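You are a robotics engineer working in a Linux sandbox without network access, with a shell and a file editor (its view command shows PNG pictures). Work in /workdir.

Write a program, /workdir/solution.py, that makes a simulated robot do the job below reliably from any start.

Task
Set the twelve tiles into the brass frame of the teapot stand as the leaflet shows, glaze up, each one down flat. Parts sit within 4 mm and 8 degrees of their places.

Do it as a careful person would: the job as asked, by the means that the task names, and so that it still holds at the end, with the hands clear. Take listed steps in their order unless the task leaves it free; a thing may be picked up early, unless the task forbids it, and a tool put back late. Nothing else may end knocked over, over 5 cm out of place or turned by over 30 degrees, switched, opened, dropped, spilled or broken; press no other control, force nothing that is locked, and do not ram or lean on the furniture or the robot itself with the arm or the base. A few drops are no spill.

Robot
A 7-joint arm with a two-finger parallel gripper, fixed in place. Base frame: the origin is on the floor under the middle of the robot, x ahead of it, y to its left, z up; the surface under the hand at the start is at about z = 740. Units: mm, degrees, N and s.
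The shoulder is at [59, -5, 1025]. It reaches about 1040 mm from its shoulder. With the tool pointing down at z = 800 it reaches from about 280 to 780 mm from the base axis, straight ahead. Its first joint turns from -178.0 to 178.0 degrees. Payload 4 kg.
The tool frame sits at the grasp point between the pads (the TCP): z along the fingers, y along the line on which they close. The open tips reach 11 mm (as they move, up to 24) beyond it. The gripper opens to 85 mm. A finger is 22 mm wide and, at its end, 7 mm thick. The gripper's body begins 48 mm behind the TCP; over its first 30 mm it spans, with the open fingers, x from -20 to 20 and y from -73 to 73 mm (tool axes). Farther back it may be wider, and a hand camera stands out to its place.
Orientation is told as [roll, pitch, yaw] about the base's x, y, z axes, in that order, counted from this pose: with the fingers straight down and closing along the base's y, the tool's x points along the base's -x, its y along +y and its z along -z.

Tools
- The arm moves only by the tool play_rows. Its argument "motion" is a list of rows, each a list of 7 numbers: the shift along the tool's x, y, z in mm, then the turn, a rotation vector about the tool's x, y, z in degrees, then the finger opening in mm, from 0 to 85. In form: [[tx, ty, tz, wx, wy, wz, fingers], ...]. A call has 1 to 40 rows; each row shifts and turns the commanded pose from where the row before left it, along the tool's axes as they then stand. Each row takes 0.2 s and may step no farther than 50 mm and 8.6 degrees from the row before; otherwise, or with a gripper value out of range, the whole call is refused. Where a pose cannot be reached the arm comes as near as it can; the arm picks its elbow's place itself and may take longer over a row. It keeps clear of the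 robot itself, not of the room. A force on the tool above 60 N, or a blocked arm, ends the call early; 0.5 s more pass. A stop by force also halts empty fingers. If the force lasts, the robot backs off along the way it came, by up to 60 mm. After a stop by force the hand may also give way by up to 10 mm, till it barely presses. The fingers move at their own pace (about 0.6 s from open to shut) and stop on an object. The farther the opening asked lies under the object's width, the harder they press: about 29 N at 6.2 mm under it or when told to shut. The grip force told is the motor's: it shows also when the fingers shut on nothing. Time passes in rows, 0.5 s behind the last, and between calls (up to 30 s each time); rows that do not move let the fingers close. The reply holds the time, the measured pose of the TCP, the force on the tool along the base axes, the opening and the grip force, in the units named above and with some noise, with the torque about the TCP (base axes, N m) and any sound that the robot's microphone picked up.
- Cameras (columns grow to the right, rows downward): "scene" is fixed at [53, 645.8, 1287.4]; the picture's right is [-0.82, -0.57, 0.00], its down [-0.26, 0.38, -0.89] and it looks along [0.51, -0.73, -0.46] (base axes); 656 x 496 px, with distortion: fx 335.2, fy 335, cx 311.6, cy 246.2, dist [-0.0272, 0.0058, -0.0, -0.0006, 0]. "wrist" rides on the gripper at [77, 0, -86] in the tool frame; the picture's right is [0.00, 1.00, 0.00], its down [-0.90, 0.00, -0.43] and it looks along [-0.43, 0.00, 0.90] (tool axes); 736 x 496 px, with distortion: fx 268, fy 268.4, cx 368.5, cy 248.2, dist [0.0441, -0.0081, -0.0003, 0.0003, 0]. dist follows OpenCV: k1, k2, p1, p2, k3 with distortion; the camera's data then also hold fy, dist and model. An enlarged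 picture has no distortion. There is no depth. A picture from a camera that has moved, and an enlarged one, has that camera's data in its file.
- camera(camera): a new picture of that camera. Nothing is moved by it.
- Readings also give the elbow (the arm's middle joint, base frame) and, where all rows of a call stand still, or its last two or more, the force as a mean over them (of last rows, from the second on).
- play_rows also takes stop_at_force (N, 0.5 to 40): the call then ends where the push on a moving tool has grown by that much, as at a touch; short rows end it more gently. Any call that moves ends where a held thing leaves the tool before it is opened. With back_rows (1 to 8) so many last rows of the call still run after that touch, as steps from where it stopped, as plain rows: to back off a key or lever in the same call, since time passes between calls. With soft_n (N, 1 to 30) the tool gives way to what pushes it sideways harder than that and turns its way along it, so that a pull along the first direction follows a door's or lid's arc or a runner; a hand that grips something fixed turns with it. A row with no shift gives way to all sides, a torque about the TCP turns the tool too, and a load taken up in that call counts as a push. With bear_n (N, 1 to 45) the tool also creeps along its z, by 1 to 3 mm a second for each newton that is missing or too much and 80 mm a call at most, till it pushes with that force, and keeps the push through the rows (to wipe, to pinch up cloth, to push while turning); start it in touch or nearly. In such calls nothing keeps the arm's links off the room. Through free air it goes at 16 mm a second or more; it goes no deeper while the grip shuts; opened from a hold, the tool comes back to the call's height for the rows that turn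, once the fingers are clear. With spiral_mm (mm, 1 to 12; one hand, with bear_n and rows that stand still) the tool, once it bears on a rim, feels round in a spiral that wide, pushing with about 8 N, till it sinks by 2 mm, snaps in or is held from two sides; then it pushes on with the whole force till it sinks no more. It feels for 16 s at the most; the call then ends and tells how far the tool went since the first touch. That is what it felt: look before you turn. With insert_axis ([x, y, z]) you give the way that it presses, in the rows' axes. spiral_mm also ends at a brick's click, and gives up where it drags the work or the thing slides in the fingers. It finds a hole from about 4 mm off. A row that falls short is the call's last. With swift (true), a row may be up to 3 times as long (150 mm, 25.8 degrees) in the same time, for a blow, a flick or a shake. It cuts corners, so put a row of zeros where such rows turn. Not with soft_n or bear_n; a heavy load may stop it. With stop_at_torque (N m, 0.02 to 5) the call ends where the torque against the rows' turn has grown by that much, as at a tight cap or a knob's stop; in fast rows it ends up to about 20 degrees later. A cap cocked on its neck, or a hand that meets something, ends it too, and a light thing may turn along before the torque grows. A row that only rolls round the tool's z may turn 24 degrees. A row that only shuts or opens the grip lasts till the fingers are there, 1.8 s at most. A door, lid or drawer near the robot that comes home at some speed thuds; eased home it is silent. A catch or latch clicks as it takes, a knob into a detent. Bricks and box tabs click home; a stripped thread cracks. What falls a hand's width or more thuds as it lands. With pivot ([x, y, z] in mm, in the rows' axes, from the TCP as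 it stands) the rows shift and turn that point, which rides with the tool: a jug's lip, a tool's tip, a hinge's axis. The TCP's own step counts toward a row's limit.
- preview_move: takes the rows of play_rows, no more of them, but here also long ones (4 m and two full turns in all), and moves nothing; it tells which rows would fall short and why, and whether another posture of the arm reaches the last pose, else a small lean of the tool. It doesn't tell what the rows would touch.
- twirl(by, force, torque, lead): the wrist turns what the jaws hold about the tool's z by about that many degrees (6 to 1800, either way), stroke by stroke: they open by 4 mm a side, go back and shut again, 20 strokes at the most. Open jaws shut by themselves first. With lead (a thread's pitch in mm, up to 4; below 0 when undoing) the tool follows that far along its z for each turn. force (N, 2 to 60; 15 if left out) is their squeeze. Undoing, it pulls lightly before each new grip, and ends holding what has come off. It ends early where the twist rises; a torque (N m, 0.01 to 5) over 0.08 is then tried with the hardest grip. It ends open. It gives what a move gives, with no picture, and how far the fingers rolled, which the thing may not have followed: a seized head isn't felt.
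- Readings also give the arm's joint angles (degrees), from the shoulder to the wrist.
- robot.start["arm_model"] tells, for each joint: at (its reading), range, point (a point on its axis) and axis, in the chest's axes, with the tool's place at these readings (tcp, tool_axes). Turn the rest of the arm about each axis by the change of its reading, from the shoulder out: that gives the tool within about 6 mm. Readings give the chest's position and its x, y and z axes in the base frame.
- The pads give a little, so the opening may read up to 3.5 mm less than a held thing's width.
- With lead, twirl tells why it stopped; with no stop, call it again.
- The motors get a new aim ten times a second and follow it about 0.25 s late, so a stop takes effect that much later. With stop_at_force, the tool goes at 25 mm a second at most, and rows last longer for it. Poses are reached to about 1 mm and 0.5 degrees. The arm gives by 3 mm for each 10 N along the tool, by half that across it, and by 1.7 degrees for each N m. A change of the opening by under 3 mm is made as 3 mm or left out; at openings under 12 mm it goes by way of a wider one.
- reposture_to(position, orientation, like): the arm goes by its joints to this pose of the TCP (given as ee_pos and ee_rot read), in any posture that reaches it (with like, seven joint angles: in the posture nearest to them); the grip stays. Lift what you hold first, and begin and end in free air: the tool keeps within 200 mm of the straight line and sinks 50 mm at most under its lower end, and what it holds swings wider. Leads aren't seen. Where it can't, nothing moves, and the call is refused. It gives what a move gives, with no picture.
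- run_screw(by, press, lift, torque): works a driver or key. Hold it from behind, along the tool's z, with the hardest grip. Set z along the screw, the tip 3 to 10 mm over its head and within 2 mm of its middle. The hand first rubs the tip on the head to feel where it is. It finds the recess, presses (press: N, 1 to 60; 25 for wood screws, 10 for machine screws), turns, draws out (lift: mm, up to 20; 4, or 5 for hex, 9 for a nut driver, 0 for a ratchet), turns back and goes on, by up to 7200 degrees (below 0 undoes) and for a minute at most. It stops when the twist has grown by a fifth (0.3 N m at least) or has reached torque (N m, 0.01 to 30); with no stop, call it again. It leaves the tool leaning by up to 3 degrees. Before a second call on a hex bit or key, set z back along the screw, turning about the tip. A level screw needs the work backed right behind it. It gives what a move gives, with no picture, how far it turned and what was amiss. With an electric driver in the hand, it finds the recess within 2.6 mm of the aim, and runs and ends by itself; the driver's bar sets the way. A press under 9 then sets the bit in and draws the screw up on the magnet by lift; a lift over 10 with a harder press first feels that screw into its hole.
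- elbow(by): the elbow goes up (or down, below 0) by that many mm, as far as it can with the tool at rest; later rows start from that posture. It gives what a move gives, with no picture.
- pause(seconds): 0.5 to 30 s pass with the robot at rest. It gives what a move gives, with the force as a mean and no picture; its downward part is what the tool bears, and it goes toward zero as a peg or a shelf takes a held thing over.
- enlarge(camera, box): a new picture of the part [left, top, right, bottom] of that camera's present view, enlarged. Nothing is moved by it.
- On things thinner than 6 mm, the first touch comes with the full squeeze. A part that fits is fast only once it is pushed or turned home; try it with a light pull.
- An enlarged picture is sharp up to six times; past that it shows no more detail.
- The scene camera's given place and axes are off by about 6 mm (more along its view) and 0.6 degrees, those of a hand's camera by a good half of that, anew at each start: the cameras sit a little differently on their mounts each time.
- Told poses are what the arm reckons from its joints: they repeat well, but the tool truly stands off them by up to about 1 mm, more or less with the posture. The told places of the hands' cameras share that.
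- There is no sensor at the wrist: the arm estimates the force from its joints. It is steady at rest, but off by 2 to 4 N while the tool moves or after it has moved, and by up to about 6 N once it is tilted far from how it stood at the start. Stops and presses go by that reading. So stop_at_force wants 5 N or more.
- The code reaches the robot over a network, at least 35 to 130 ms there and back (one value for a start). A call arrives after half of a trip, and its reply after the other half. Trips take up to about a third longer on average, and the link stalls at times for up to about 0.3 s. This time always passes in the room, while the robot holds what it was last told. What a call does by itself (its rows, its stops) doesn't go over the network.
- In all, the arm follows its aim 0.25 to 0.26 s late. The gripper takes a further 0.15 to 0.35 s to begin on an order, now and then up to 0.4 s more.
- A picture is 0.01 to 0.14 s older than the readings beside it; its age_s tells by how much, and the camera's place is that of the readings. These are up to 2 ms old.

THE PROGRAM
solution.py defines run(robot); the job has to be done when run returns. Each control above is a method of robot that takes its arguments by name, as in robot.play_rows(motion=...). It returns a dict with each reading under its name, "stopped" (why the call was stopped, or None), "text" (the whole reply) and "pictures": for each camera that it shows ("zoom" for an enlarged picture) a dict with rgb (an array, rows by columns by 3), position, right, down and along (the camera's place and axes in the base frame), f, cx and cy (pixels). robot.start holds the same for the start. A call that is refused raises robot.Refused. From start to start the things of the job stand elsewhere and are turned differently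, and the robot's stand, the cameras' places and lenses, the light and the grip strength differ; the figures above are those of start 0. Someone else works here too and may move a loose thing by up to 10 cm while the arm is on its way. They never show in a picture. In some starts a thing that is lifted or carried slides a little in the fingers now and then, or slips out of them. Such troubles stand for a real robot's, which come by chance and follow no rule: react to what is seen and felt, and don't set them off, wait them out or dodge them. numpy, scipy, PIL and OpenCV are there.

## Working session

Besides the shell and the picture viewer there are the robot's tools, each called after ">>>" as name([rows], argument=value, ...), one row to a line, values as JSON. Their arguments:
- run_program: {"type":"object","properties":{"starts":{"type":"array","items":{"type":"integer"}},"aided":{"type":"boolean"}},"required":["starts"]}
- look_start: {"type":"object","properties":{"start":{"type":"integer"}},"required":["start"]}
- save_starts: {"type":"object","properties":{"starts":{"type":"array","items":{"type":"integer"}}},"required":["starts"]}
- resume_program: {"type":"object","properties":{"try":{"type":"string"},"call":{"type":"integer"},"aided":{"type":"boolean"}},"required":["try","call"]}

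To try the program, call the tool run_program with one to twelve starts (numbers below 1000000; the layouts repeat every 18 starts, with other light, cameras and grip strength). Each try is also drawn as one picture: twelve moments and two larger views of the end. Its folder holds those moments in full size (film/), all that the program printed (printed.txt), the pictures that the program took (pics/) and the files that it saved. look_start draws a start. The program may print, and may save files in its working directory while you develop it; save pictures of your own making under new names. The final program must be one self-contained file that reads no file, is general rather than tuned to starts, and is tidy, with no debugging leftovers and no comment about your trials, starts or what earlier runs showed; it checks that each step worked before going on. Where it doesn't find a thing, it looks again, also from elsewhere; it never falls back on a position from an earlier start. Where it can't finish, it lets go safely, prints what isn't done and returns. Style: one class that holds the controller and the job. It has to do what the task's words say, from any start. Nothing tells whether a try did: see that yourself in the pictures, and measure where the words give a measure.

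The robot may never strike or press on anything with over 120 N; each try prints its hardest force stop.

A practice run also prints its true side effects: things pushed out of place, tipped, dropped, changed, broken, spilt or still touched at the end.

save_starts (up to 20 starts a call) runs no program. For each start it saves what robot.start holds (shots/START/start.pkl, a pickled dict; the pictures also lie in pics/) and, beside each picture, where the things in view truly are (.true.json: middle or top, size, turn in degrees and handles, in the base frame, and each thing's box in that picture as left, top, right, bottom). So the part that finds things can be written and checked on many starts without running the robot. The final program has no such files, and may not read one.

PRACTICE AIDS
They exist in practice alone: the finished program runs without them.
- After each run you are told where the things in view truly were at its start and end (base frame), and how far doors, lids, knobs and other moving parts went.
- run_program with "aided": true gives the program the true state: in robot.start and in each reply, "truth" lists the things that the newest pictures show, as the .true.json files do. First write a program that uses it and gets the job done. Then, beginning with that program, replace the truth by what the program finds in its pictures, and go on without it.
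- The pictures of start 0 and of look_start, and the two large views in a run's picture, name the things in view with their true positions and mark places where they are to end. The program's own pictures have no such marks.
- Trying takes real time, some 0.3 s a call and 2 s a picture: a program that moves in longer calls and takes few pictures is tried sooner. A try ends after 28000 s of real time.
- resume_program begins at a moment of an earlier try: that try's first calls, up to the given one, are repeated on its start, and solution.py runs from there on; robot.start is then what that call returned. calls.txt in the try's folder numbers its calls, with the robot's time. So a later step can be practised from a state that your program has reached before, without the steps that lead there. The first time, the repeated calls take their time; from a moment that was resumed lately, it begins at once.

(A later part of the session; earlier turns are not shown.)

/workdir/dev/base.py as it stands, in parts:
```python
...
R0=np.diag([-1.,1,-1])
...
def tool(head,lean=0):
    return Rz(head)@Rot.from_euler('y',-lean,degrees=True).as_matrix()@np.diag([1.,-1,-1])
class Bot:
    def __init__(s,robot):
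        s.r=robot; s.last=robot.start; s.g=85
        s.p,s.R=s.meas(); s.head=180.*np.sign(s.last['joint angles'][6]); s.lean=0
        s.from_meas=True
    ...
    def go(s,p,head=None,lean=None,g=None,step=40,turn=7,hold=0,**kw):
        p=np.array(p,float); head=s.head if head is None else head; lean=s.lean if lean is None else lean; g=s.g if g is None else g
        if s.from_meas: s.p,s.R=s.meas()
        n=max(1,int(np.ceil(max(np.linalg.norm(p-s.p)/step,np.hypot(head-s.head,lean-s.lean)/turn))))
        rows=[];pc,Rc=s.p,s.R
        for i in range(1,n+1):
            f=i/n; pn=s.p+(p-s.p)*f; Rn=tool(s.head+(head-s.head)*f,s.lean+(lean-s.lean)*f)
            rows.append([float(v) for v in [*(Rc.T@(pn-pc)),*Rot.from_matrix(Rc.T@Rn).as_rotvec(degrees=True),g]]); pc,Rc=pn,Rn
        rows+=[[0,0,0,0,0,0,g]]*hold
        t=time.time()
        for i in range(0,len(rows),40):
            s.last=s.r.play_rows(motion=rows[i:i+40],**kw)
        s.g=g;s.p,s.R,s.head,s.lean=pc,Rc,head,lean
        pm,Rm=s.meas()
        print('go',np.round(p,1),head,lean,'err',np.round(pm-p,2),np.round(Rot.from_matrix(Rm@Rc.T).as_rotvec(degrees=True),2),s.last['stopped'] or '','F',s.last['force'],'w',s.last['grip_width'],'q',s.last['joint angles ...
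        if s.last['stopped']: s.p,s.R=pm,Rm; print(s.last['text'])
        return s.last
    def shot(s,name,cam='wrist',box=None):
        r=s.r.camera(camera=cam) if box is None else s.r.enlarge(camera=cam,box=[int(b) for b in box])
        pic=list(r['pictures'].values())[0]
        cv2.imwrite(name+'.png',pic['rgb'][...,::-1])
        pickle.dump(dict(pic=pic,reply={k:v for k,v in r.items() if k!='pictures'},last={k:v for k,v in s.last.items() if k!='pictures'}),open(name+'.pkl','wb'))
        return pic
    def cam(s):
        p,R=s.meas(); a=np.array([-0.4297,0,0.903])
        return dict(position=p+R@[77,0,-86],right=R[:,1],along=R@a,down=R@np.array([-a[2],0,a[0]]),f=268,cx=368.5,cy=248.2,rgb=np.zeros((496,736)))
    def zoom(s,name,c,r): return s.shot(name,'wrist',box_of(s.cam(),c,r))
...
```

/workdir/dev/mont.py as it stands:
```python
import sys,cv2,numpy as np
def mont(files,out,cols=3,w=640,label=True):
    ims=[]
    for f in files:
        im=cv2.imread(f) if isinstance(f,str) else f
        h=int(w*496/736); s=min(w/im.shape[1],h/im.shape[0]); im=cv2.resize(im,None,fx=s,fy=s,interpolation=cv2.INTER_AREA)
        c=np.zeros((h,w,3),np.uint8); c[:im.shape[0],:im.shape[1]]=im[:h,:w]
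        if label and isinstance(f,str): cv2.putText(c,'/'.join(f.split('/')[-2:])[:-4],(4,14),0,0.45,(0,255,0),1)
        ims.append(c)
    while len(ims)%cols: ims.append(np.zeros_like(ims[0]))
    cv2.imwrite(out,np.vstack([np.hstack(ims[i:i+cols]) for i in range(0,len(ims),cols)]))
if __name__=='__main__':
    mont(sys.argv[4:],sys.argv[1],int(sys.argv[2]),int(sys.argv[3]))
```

View /workdir/my/m1.png

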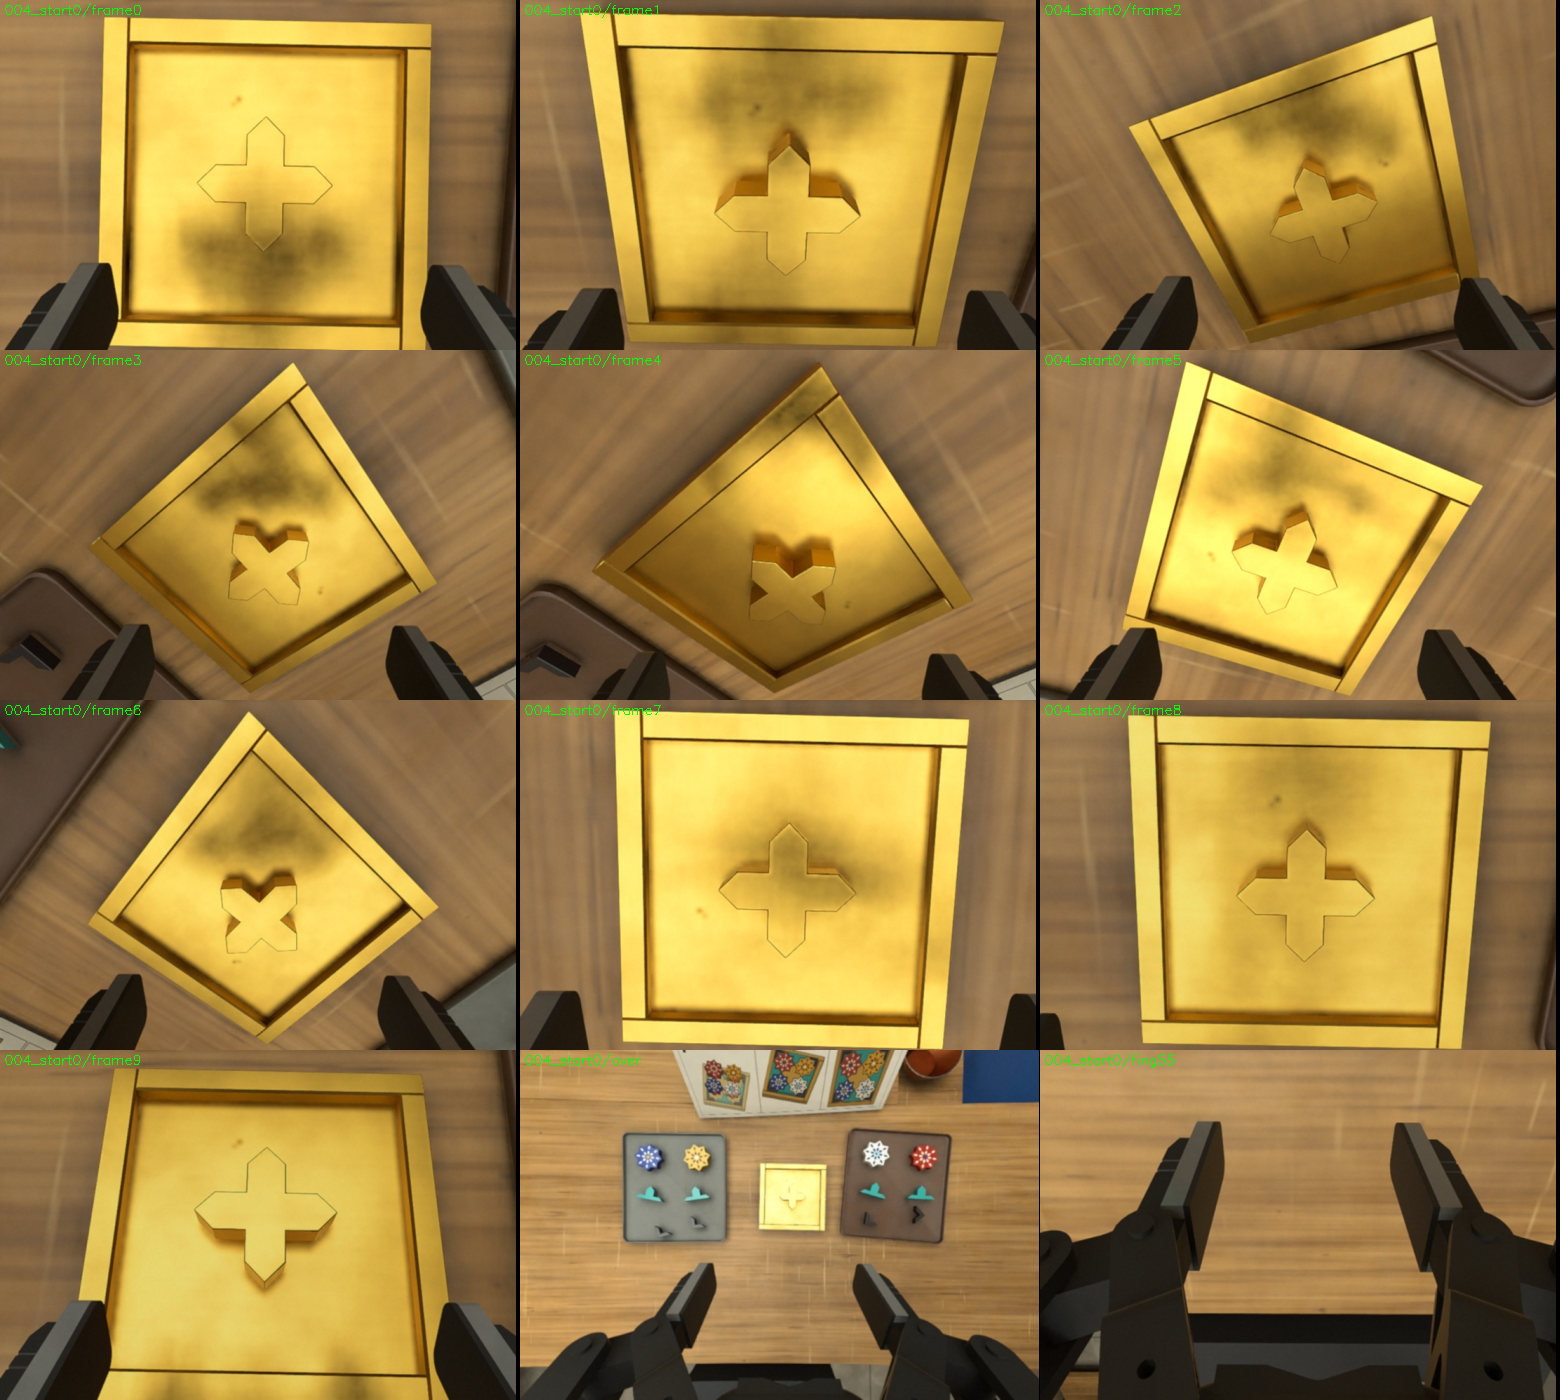

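View /workdir/my/m2.png

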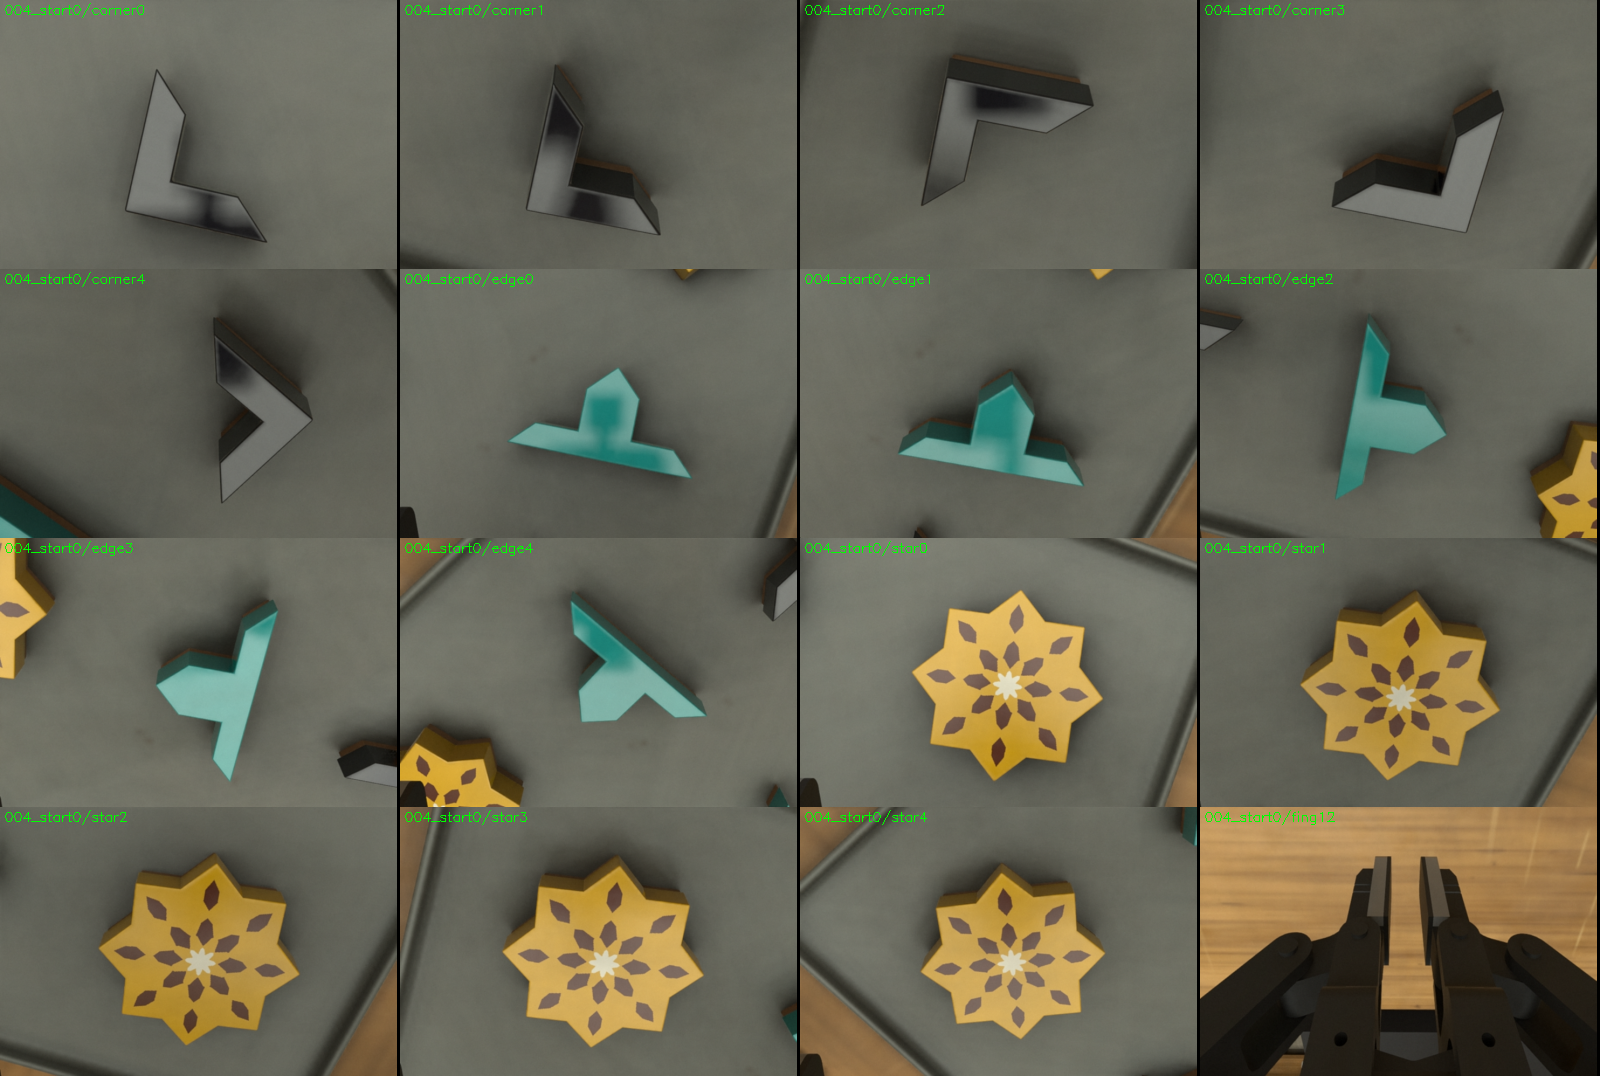

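```bash
cd /workdir; cat > dev/geo.py <<'E'
import sys,pickle,numpy as np,cv2
from scipy.spatial.transform import Rotation as Rot
from scipy.optimize import least_squares
from scipy.ndimage import map_coordinates,gaussian_filter1d
np.set_printoptions(suppress=True,linewidth=200,precision=3)
D='runs/004_start0/'
def load(n): return pickle.load(open(D+n+'.pkl','rb'))['pic']
def Rz(a): return Rot.from_euler('z',a,degrees=True).as_matrix()
def cam(pic,he,dp):
    R=np.stack([pic['right'],pic['down'],pic['along']],1); R=Rot.from_matrix(R).as_matrix()
    e=he+dp
    return R@Rot.from_rotvec(e[3:],degrees=True).as_matrix(),pic['position']+R@e[:3]
def proj(pic,c,P):
    d=(P-c[1])@c[0]; return d[:,:2]/d[:,2:]*pic['f']+[pic['cx'],pic['cy']]
def loop(poly,z): 
    P=np.c_[poly,np.full(len(poly),z)]; return list(zip(P,np.roll(P,-1,0)))
def rot4(p): 
    p=np.array(p,float); return np.vstack([p@Rz(90*k)[:2,:2].T for k in range(4)])
def frame_edges(s):
    ro,ri,zr,ct,cw,zc=s
    return loop(rot4([[ro,ro]]),zr)+loop(rot4([[ri,ri]]),zr)+loop(rot4([[ct-cw,-cw],[ct,0],[ct-cw,cw],[cw,cw]]),zc)
def corner_edges(s):
    L,w,z=s; return loop(np.array([[0,0],[L,0],[L-w,w],[w,w],[w,L-w],[0,L]])-14.5,z)
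def edge_edges(s):
    L,w,h,T,z=s; return loop(np.array([[-L,0],[L,0],[L-w,w],[h,w],[h,T-h],[0,T],[-h,T-h],[-h,w],[w-L,w]])-[0,14.5],z)
def star_edges(s):
    a,b,z=s; t=np.radians(np.arange(16)*22.5); r=np.where(np.arange(16)%2,b,a); return loop(np.c_[r*np.cos(t),r*np.sin(t)],z)
def samples(edges,pose,counts):
    X=[];T=[]
    for (a,b),n in zip(edges,counts):
        for f in (np.arange(n)+.5)/n*.8+.1: X.append(a+(b-a)*f);T.append((b-a)/np.linalg.norm(b-a))
    R=Rz(pose[2]); return np.array(X)@R.T+[pose[0],pose[1],0],np.array(T)@R.T
def profiles(pic,u,n,S):
    im=np.sqrt(pic['rgb'].astype(np.float32)); s=np.arange(-S,S+.01,.25); t=np.arange(-3,3.1,1); tn=np.c_[-n[:,1],n[:,0]]
    P=u[:,None,None]+s[None,:,None,None]*n[:,None,None]+t[None,None,:,None]*tn[:,None,None]
    v=np.stack([map_coordinates(im[...,c],[P[...,1],P[...,0]],order=1,mode='nearest').mean(2) for c in range(3)],-1)
    return s,np.linalg.norm(gaussian_filter1d(v,3,axis=1,order=1),axis=-1)*4
objs=dict(frame=[frame_edges,[583,-26,-91],[75,64,757,30,8.2,764],10],corner=[corner_edges,[526,188,-82],[29,7,759],5],edge=[edge_edges,[590,192,-81],[29.5,7,8.2,29,759],5],star=[star_edges,[669,190,-78],[30,23,759],5])
views=[(k,load(f'{k}{i}')) for k,o in objs.items() for i in range(o[3])]
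def tn(pic,c,X,T):
    u=proj(pic,c,X); t=proj(pic,c,X+T*.1)-u; t/=np.linalg.norm(t,axis=1)[:,None]; return u,np.c_[t[:,1],-t[:,0]]
counts={k:[max(2,int(np.linalg.norm(b-a)/(6 if k=='frame' else 3))) for a,b in o[0](o[2])] for k,o in objs.items()}
# initial per-view shift search
he=np.zeros(6); obs=[]
def gather(he,dps,S,search):
    obs=[]
    for (k,pic),dp in zip(views,dps):
        o=objs[k]; best=None
        for dyaw in ((0,90,180,270) if search and k in('corner','edge') and not o[4:] else (0,)):
            pose=np.array(o[1],float)+[0,0,dyaw]
            X,T=samples(o[0](o[2]),pose,counts[k]); u,n=tn(pic,cam(pic,he,dp),X,T)
            s,g=profiles(pic,u,n,S); off=np.zeros(len(u)); sc=0
            if search:
                d=np.stack(np.meshgrid(*[np.arange(-S*.7,S*.7,1.)]*2),-1).reshape(-1,2); offs=d@n.T
                gs=gaussian_filter1d(g,6,axis=1)
                scs=np.sqrt(gs[np.arange(len(u)),np.round((offs+S)*4).astype(int)]).mean(1); off=offs[scs.argmax()]; sc=scs.max()
            if best is None or sc>best[0]: best=(sc,pose,u,n,s,g,off)
        sc,pose,u,n,s,g,off=best; o[1]=list(pose); o.append(1)
        j=(g*np.exp(-(s-off[:,None])**2/(2*(4 if search else 2.5)**2))).argmax(1)
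        for _ in range(6):
            jj=np.clip(j[:,None]+[0,-1,1],0,len(s)-1); j=jj[np.arange(len(j)),g[np.arange(len(j))[:,None],jj].argmax(1)]
        H,W=pic['rgb'].shape[:2]
        ok=(g[np.arange(len(u)),j]>.08)&(u[:,0]>5)&(u[:,0]<W-5)&(u[:,1]>5)&(u[:,1]<H-5)
        obs.append((u+n*s[j][:,None],n,ok))
    return obs
def unpack(x):
    he=x[:6];i=6
    for o in objs.values():
        o[1]=x[i:i+3];i+=3;m=len(o[2]);o[2]=x[i:i+m];i+=m
    return he,x[i:].reshape(-1,6)
def res(x,obs,split=False):
    he,dps=unpack(x);r=[]
    S={k:samples(o[0](o[2]),o[1],counts[k])[0] for k,o in objs.items()}
    for (k,pic),dp,(v,n,ok) in zip(views,dps,obs):
        r.append(((proj(pic,cam(pic,he,dp),S[k])-v)*n).sum(1)*ok/.7)
    if split: return r
    r=np.concatenate(r); r=np.sign(r)*np.sqrt(np.log1p(r*r))
    return np.r_[r,(dps/[.2,.2,.2,.04,.04,.04]).ravel()]
dps=np.zeros((len(views),6))
for it in range(4):
    obs=gather(he,dps,40 if it==0 else 10,it==0)
    x=np.r_[he,np.concatenate([np.r_[o[1],o[2]] for o in objs.values()]),dps.ravel()]
    x=least_squares(res,x,args=(obs,),max_nfev=15,x_scale='jac').x; he,dps=unpack(x)
    print('he',he); [print(k,o[1],o[2]) for k,o in objs.items()]
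print(dps); print([round(float(np.median(np.abs(r))*.7),2) for r in res(x,obs,True)])
pickle.dump((he,dps),open('my/cal.pkl','wb'))
for i in (1,9,4,12,17,21):
    k,pic=views[i];o=objs[k];im=pic['rgb'][...,::-1].copy();c=cam(pic,he,dps[i]);R=Rz(o[1][2])
    E=o[0](o[2])
    if k=='frame':
        for z in (747,749): E+=loop(rot4([[o[2][1]]*2]),z)+loop(rot4([[o[2][3]-o[2][4],-o[2][4]],[o[2][3],0],[o[2][3]-o[2][4],o[2][4]],[o[2][4]]*2]),z)
    else: E+=[(a-[0,0,15],b-[0,0,15]) for a,b in E]
    im=cv2.resize(im,None,fx=2,fy=2,interpolation=cv2.INTER_CUBIC)
    for a,b in E:
        for p in proj(pic,c,(a+(b-a)*np.linspace(0,1,12)[:,None])@R.T+[o[1][0],o[1][1],0]): cv2.circle(im,tuple(np.round(p*2+.5).astype(int)),1,(255,0,255),-1)
    cv2.imwrite(f'my/fit{i}.png',im)
E
time python3 dev/geo.py
```

```text
he [-2.765 -2.205  3.622  0.31  -0.027 -0.122]
frame [583.141 -26.209 -91.108] [ 74.81   64.022 755.533  29.529   7.992 762.186]
corner [526.523 187.149 -81.767] [137.003   7.095 757.478]
edge [590.183 191.343 -81.289] [ 28.936   7.281   8.209  28.88  757.464]
star [669.078 189.864 -77.898] [ 30.003  23.067 757.405]
he [-3.101 -2.461  4.268  0.266  0.088 -0.282]
frame [583.149 -26.247 -90.939] [ 74.679  63.934 755.283  29.416   7.954 761.774]
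corner [526.75  187.602 -81.608] [1.236e+08 8.368e+00 7.567e+02]
edge [590.243 191.361 -81.082] [ 28.824   7.286   8.197  28.795 757.21 ]
star [669.109 189.868 -77.736] [ 29.941  23.015 757.086]
he [-3.114 -2.401  4.205  0.274  0.09  -0.282]
frame [583.147 -26.246 -90.941] [ 74.676  63.931 755.351  29.412   7.947 761.85 ]
corner [-7.052e+08  5.822e+08  2.075e+09] [ 1.057e+09  5.490e+08 -9.029e+08]
edge [590.234 191.369 -81.082] [ 28.82    7.28    8.2    28.79  757.295]
star [669.101 189.871 -77.734] [ 29.946  23.007 757.167]
he [-3.122 -2.403  4.213  0.274  0.093 -0.285]
frame [583.149 -26.248 -90.938] [ 74.673  63.929 755.355  29.41    7.947 761.852]
corner [2.753e+10 4.454e+10 3.694e+10] [-1.445e+10 -6.407e+10 -4.814e+10]
edge [590.235 191.363 -81.077] [ 28.821   7.278   8.198  28.788 757.296]
star [669.102 189.87  -77.729] [ 29.943  23.007 757.164]
[[ 0.152  0.144  0.014 -0.007  0.017 -0.006]
 [-0.076 -0.033 -0.081  0.011 -0.01   0.011]
 [-0.025  0.007  0.089  0.014 -0.004 -0.007]
 [-0.084 -0.104  0.117  0.     0.012  0.034]
 [ 0.171 -0.025 -0.007 -0.017  0.023  0.04 ]
 [-0.017  0.13  -0.173 -0.029 -0.009 -0.011]
 [ 0.066  0.064  0.175 -0.015 -0.003 -0.03 ]
 [-0.082  0.051  0.118 -0.02  -0.021 -0.02 ]
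 [ 0.107 -0.053 -0.068  0.021  0.019 -0.003]
 [ 0.147  0.039 -0.191  0.038  0.031 -0.001]
 [ 0.    -0.    -0.    -0.    -0.    -0.   ]
 [-0.    -0.    -0.    -0.    -0.    -0.   ]
 [ 0.    -0.    -0.    -0.     0.    -0.   ]
 [-0.    -0.     0.    -0.     0.    -0.   ]
 [ 0.     0.    -0.    -0.    -0.    -0.   ]
 [-0.025 -0.13   0.093  0.016 -0.004 -0.005]
 [-0.071  0.058 -0.073 -0.009 -0.01  -0.005]
 [-0.196  0.053  0.07  -0.003 -0.02   0.004]
 [-0.132 -0.067 -0.105  0.005 -0.017  0.012]
 [ 0.099 -0.006  0.022  0.002  0.012 -0.004]
 [-0.04  -0.172  0.173  0.022 -0.006 -0.   ]
 [ 0.024  0.082 -0.051 -0.014 -0.005 -0.001]
 [-0.031  0.016 -0.036 -0.007 -0.007  0.006]
 [-0.008  0.003  0.027 -0.003 -0.003 -0.003]
 [ 0.022 -0.055 -0.112 -0.005  0.001 -0.009]]
[0.0, 0.23, 0.22, 0.24, 0.24, 0.03, 0.23, 0.0, 0.0, 0.24, 0.0, 0.0, 0.0, 0.0, 0.0, 0.25, 0.23, 0.28, 0.26, 0.24, 0.01, 0.01, 0.02, 0.02, 0.24]
real	0m32.463s
user	0m38.174s
sys	0m0.293s
```

```bash
cd /workdir; python3 - <<'E'
import cv2,numpy as np
a=cv2.imread('my/fit1.png');b=cv2.imread('my/fit9.png');c=cv2.imread('my/fit17.png');d=cv2.imread('my/fit21.png')
print(a.shape,b.shape)
f=lambda im,x,y,w=400,h=300:cv2.resize(im[y:y+h,x:x+w],None,fx=2,fy=2,interpolation=cv2.INTER_NEAREST)
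cv2.imwrite('my/m1.png',np.vstack([np.hstack([f(a,250,700),f(a,530,330)]),np.hstack([f(b,300,30),f(c,560,380)])]))
E
```

```text
(998, 1472, 3) (998, 1472, 3)Traceback (most recent call last):
  File "<stdin>", line 5, in <module>
    return _nx.concatenate(arrs, 1, dtype=dtype, casting=casting)
           ~~~~~~~~~~~~~~~^^^^^^^^^^^^^^^^^^^^^^^^^^^^^^^^^^^^^^^
ValueError: all the input array dimensions except for the concatenation axis must match exactly, but along dimension 0, the array at index 0 has size 596 and the array at index 1 has size 600
```

View /workdir/my/m1.png

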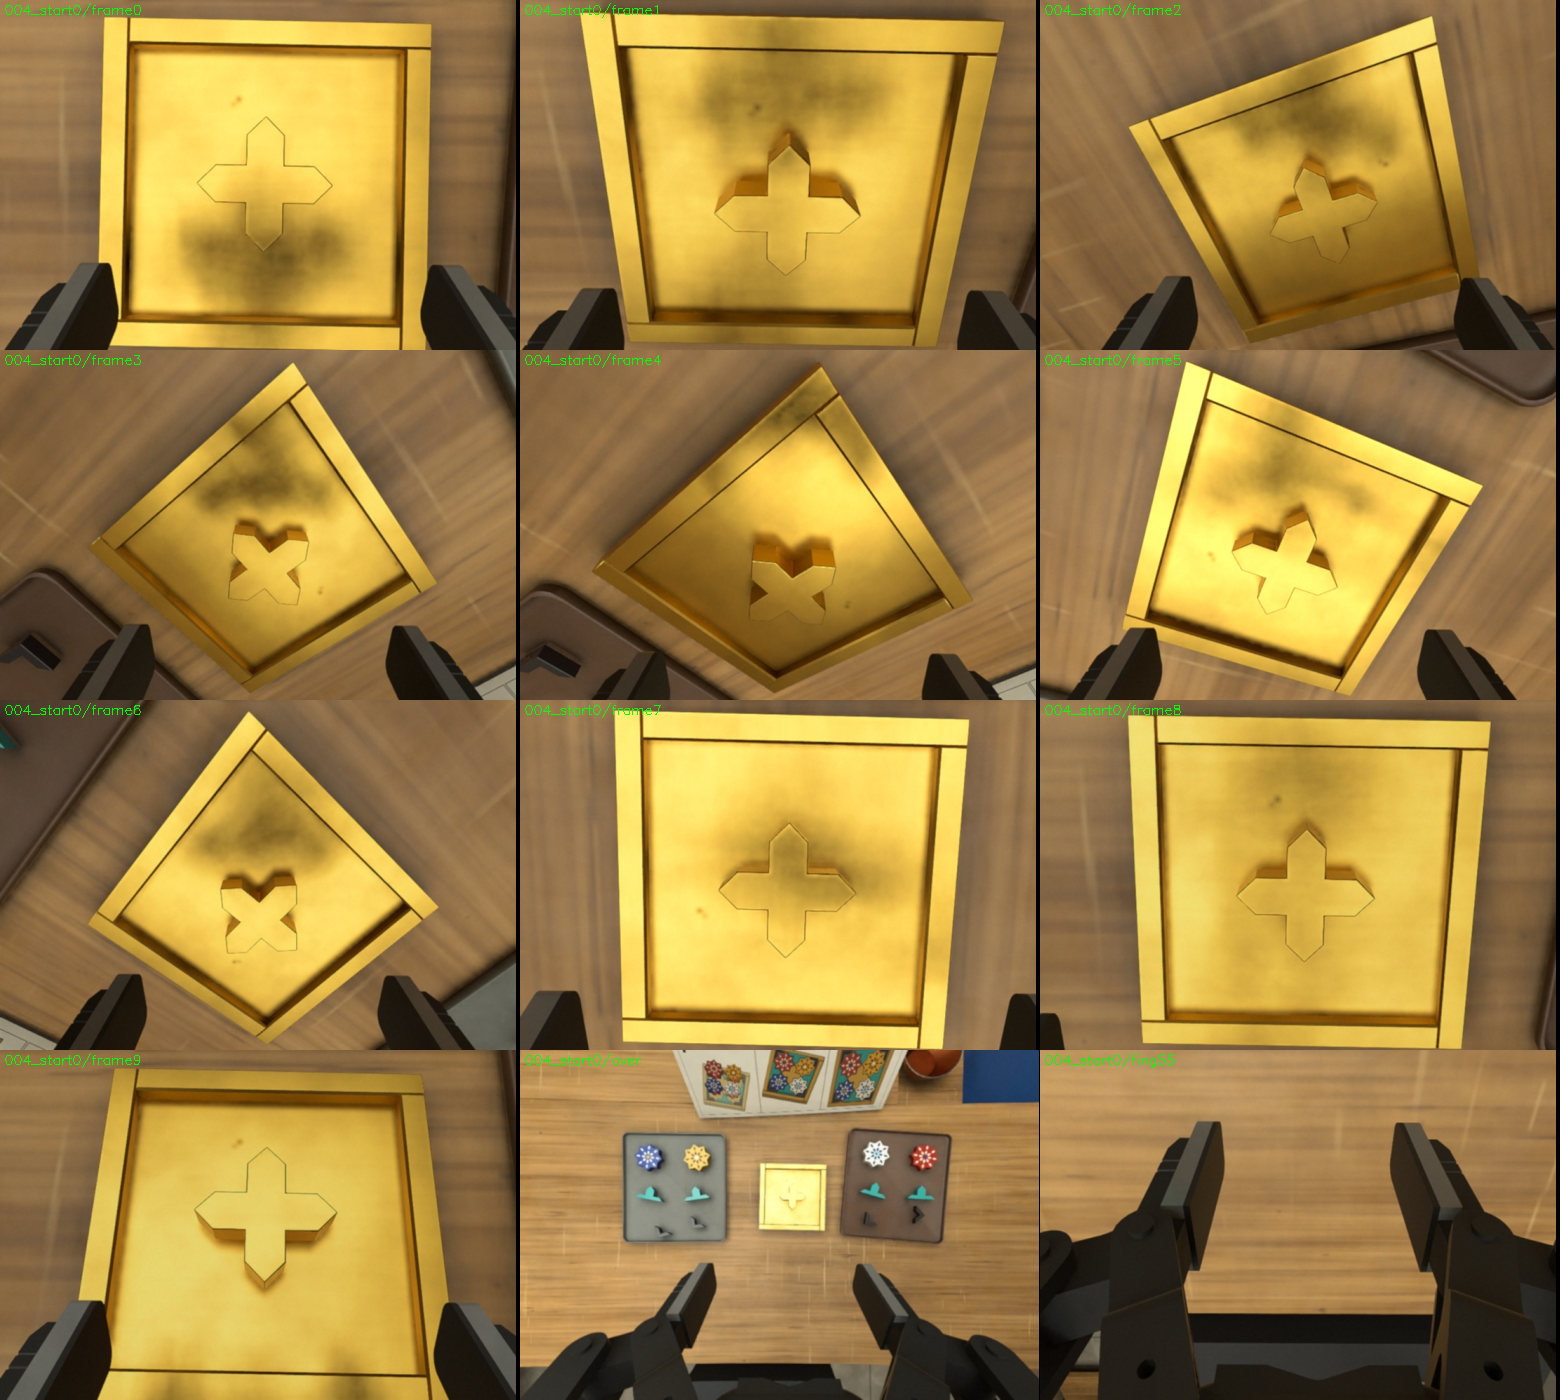

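```bash
cd /workdir; python3 - <<'E'
s=open('dev/geo.py').read()
s=s.replace("return loop(np.array([[0,0],[L,0],[L-w,w],[w,w],[w,L-w],[0,L]])-14.5,z)","return loop(np.array([[0,0],[L,0],[L-w,w],[w,w],[w,L-w],[0,L]])-14.3,z)")
s=s.replace("he=np.zeros(6); obs=[]","he=np.array([-3.1,-2.4,4.2,.27,.09,-.28]); obs=[]").replace("757,30,8.2,764]","755.4,29.5,8.,762]").replace("759]","757.2]").replace(">.08)",">.04)").replace("40 if it==0 else 10","20 if it==0 else 10").replace("range(4):\n    obs","range(3):\n    obs").replace("print(dps); ","").replace("(747,749)","(747.2,)")
open('dev/geo.py','w').write(s)
E
python3 dev/geo.py | tail -7;  python3 - <<'E'
import cv2,numpy as np
a=cv2.imread('my/fit1.png');b=cv2.imread('my/fit9.png');c=cv2.imread('my/fit12.png');d=cv2.imread('my/fit4.png')
f=lambda im,x,y,w=400,h=290:cv2.resize(im[y:y+h,x:x+w],None,fx=2,fy=2,interpolation=cv2.INTER_NEAREST)
cv2.imwrite('my/m1.png',np.vstack([np.hstack([f(a,250,700),f(a,530,330)]),np.hstack([f(b,300,30),f(c,500,170)])]))
E
```

```text
star [669.1   189.877 -77.722] [ 29.941  23.007 757.189]
he [-3.156 -2.385  4.198  0.278  0.098 -0.29 ]
frame [583.147 -26.244 -90.932] [ 74.673  63.93  755.364  29.411   7.949 761.865]
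corner [524.036 203.16  -82.214] [ 44.168   7.094 757.652]
edge [590.232 191.37  -81.068] [ 28.821   7.281   8.199  28.788 757.303]
star [669.099 189.876 -77.72 ] [ 29.949  23.005 757.175]
[0.02, 0.23, 0.23, 0.24, 0.23, 0.01, 0.23, 0.01, 0.01, 0.24, 0.13, 0.52, 0.21, 0.04, 0.05, 0.26, 0.25, 0.25, 0.24, 0.26, 0.02, 0.02, 0.02, 0.02, 0.23]
```

View /workdir/my/m1.png

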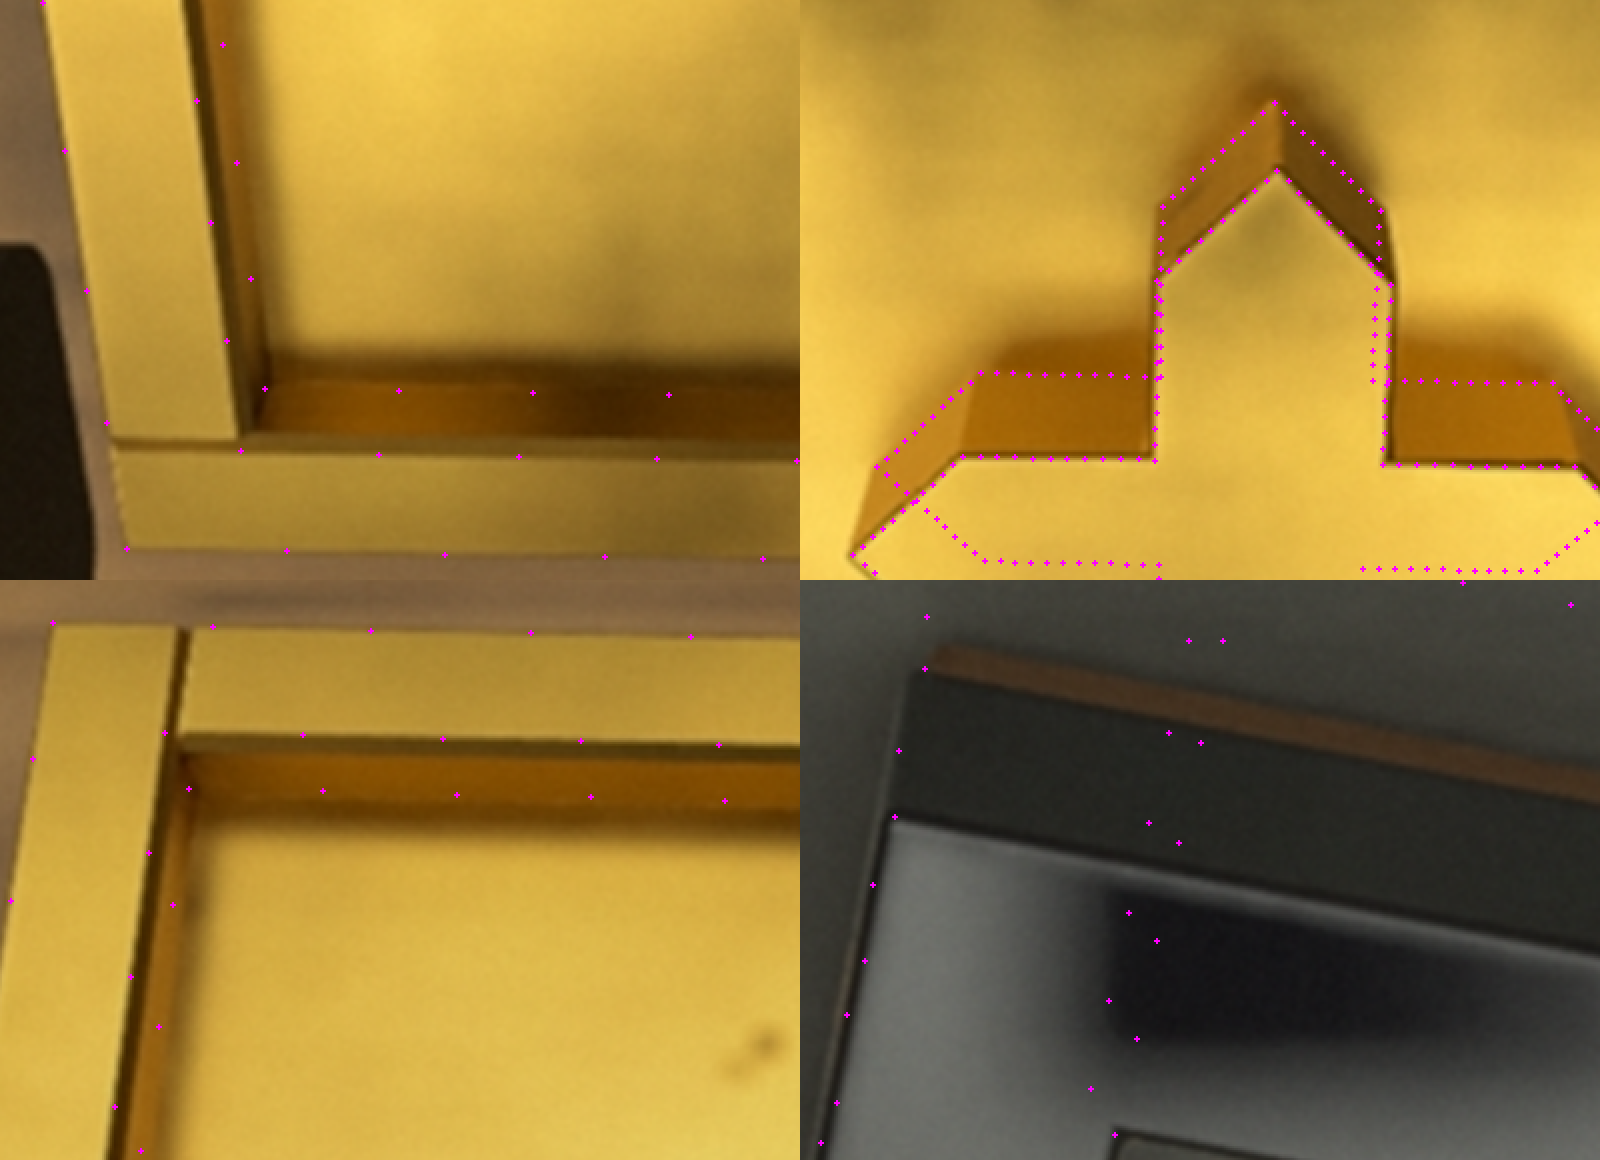

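```bash
cd /workdir; cat > dev/ex3.py <<'E'
def run(robot):
    b=Bot(robot)
    b.from_meas=False
    b.go([b.p[0],b.p[1],1120])
    R=tool(0,25.5); rpy=Rot.from_matrix(R@R0).as_euler('xyz',degrees=True)
    b.last=robot.reposture_to(position=[520,90,1120],orientation=[float(v) for v in rpy],like=[10,5,0,95,0,55,-10])
    print(b.last['joint angles'],b.last['ee_pos'],b.last['ee_rot'],b.last['time'])
    b.p,b.R,b.head,b.lean=np.array([520,90,1120.]),R,0,25.5
    for i,y in enumerate((90,-260,440)):
        b.go([520,y,1060],hold=1)
        b.shot(f'wide{i}','wrist',[0,0,736,496])
        for j,x in enumerate((480,660,840)):
            u=proj(b.cam(),np.array([[x+a*135,y+e*215,757] for a in(-1,1) for e in(-1,1)]))
            b.shot(f'cell{i}{j}','wrist',[max(0,u[:,0].min()),max(0,u[:,1].min()),min(736,u[:,0].max()),min(496,u[:,1].max())])
E
cat dev/base.py dev/ex3.py > solution.py
```

```text
(no output)
```

>>> run_program(starts=[15], aided=true)

```text
start 15: the program ran to its end; ended at 20 s after 17 calls; force stops 0; side effects: none; picture: runs/005_start15/film.png
truly, at the start (base frame, mm): brass tile frame middle [615.0, 102.0, 752.0], turned -23.0 degrees; black corner tile middle [750.0, -183.0, 751.0], turned -153.0 degrees; teal edge tile middle [663.0, -207.0, 751.0], turned 79.0 degrees; blue star tile middle [584.0, -210.0, 751.0], turned 82.0 degrees; black corner tile middle [740.0, 302.0, 751.0], turned 79.0 degrees; teal edge tile middle [674.0, 310.0, 751.0], turned 70.0 degrees; white star tile middle [595.0, 318.0, 751.0], turned 73.0 degrees; black corner tile middle [727.0, -104.0, 751.0], turned 97.0 degrees; teal edge tile middle [663.0, -107.0, 751.0], turned 98.0 degrees; yellow star tile middle [584.0, -104.0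, 751.0], turned 101.0 degrees; black corner tile middle [766.0, 365.0, 751.0], turned -167.0 degrees; teal edge tile middle [687.0, 412.0, 751.0], turned 83.0 degrees; red star tile middle [610.0, 423.0, 751.0], turned 74.0 degrees; tile leaflet middle [374.0, 84.0, 873.0], turned 87.0 degrees; grey tile tray middle [650.0, -157.0, 745.0], turned 90.0 degrees
truly, at the end (base frame, mm): brass tile frame middle [615.0, 102.0, 752.0], turned -23.0 degrees; black corner tile middle [750.0, -183.0, 751.0], turned -153.0 degrees; teal edge tile middle [663.0, -207.0, 751.0], turned 79.0 degrees; blue star tile middle [584.0, -210.0, 751.0], turned 82.0 degrees; black corner tile middle [740.0, 302.0, 751.0], turned 79.0 degrees; teal edge tile middle [674.0, 310.0, 751.0], turned 70.0 degrees; white star tile middle [595.0, 318.0, 751.0], turned 73.0 degrees; black corner tile middle [727.0, -104.0, 751.0], turned 97.0 degrees; teal edge tile middle [663.0, -107.0, 751.0], turned 98.0 degrees; yellow star tile middle [584.0, -104.0, 751.0], turned 101.0 degrees; black corner tile middle [766.0, 365.0, 751.0], turned -167.0 degrees; teal edge tile middle [687.0, 412.0, 751.0], turned 83.0 degrees; red star tile middle [610.0, 423.0, 751.0], turned 74.0 degrees; brown tile tray middle [668.0, 361.0, 745.0], turned 82.0 degrees
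go [ 456.3  -55.  1120. ] 180.0 0 err [-0.4 -0.1  0.8] [-0.  -0.1  0. ]  F [0.3, 1.2, -0.2] w 85.1 q [121.6, -43.5, 74.7, 81.1, 44.0, 106.9, 143.4] el 1334.1 t 1.0
[20.5, 3.7, 5.8, 94.5, 7.0, 57.4, -17.1] [519.7, 90.0, 1120.3] [0.1, 25.4, -179.8] 9.8
go [ 520.   90. 1060.] 0 25.5 err [ 0.1  0.2 -0.2] [-0.09  0.1   0.26]  F [-0.2, -0.3, 0.5] w 85.1 q [20.3, 5.7, 5.6, 103.6, 7.9, 46.3, -18.8] el 1443.2 t 11.1
go [ 520. -260. 1060.] 0 25.5 err [-0.1 -0.1  0.5] [-0.   0.1  0.2]  F [-0.7, -0.6, 0.1] w 85.1 q [-22.7, 16.3, 21.3, 91.0, -27.3, 57.1, 54.1] el 1427.9 t 14.2
go [ 520.  440. 1060.] 0 25.5 err [ 0.2  0.5 -0.4] [-0.18  0.1   0.21]  F [-0.6, -0.7, -1.4] w 85.1 q [52.1, 34.3, -2.2, 61.8, 23.0, 69.8, -58.9] el 1372.9 t 19.2
```

```bash
cd /workdir; d=$(ls -d runs/*_start15 | tail -1); python3 dev/mont.py my/m1.png 3 500 $d/wide?.png $d/cell??.png
```

```text
(no output)
```

View /workdir/my/m1.png

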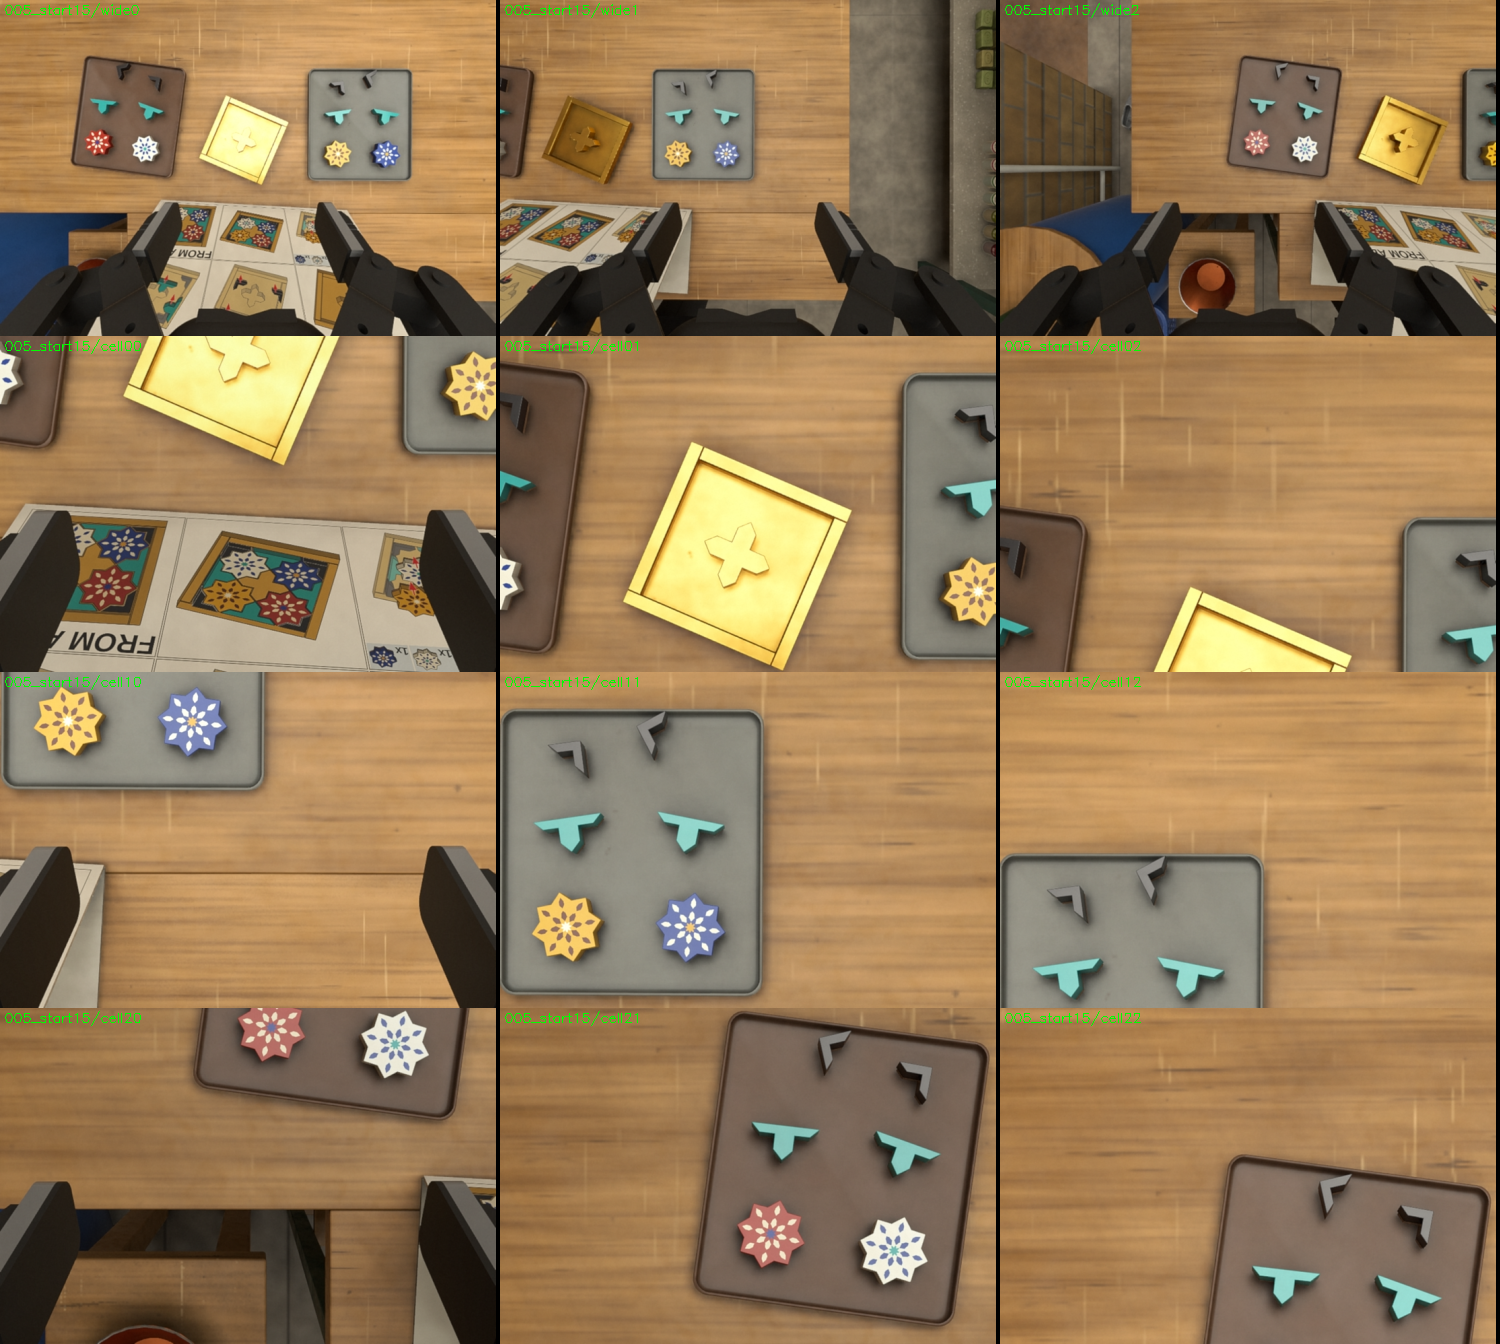

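```bash
cd /workdir; python3 - <<'E'
s=open('dev/ex3.py').read()
s=s.replace("position=[520,90,1120]","position=[400,90,1120]").replace("np.array([520,90,1120.]),R,0,25.5","np.array([400,90,1120.]),R,0,25.5\n    b.go(b.p); b.shot('back','wrist',[0,0,736,496])").replace("like=[10,5,0,95,0,55,-10]","like=[15,-10,0,110,0,50,-15]")
open('dev/ex3.py','w').write(s)
E
(cat dev/base.py | sed "s/^        print('go'/        if 0: print('go'/"; cat dev/ex3.py) > solution.py
```

```text
(no output)
```

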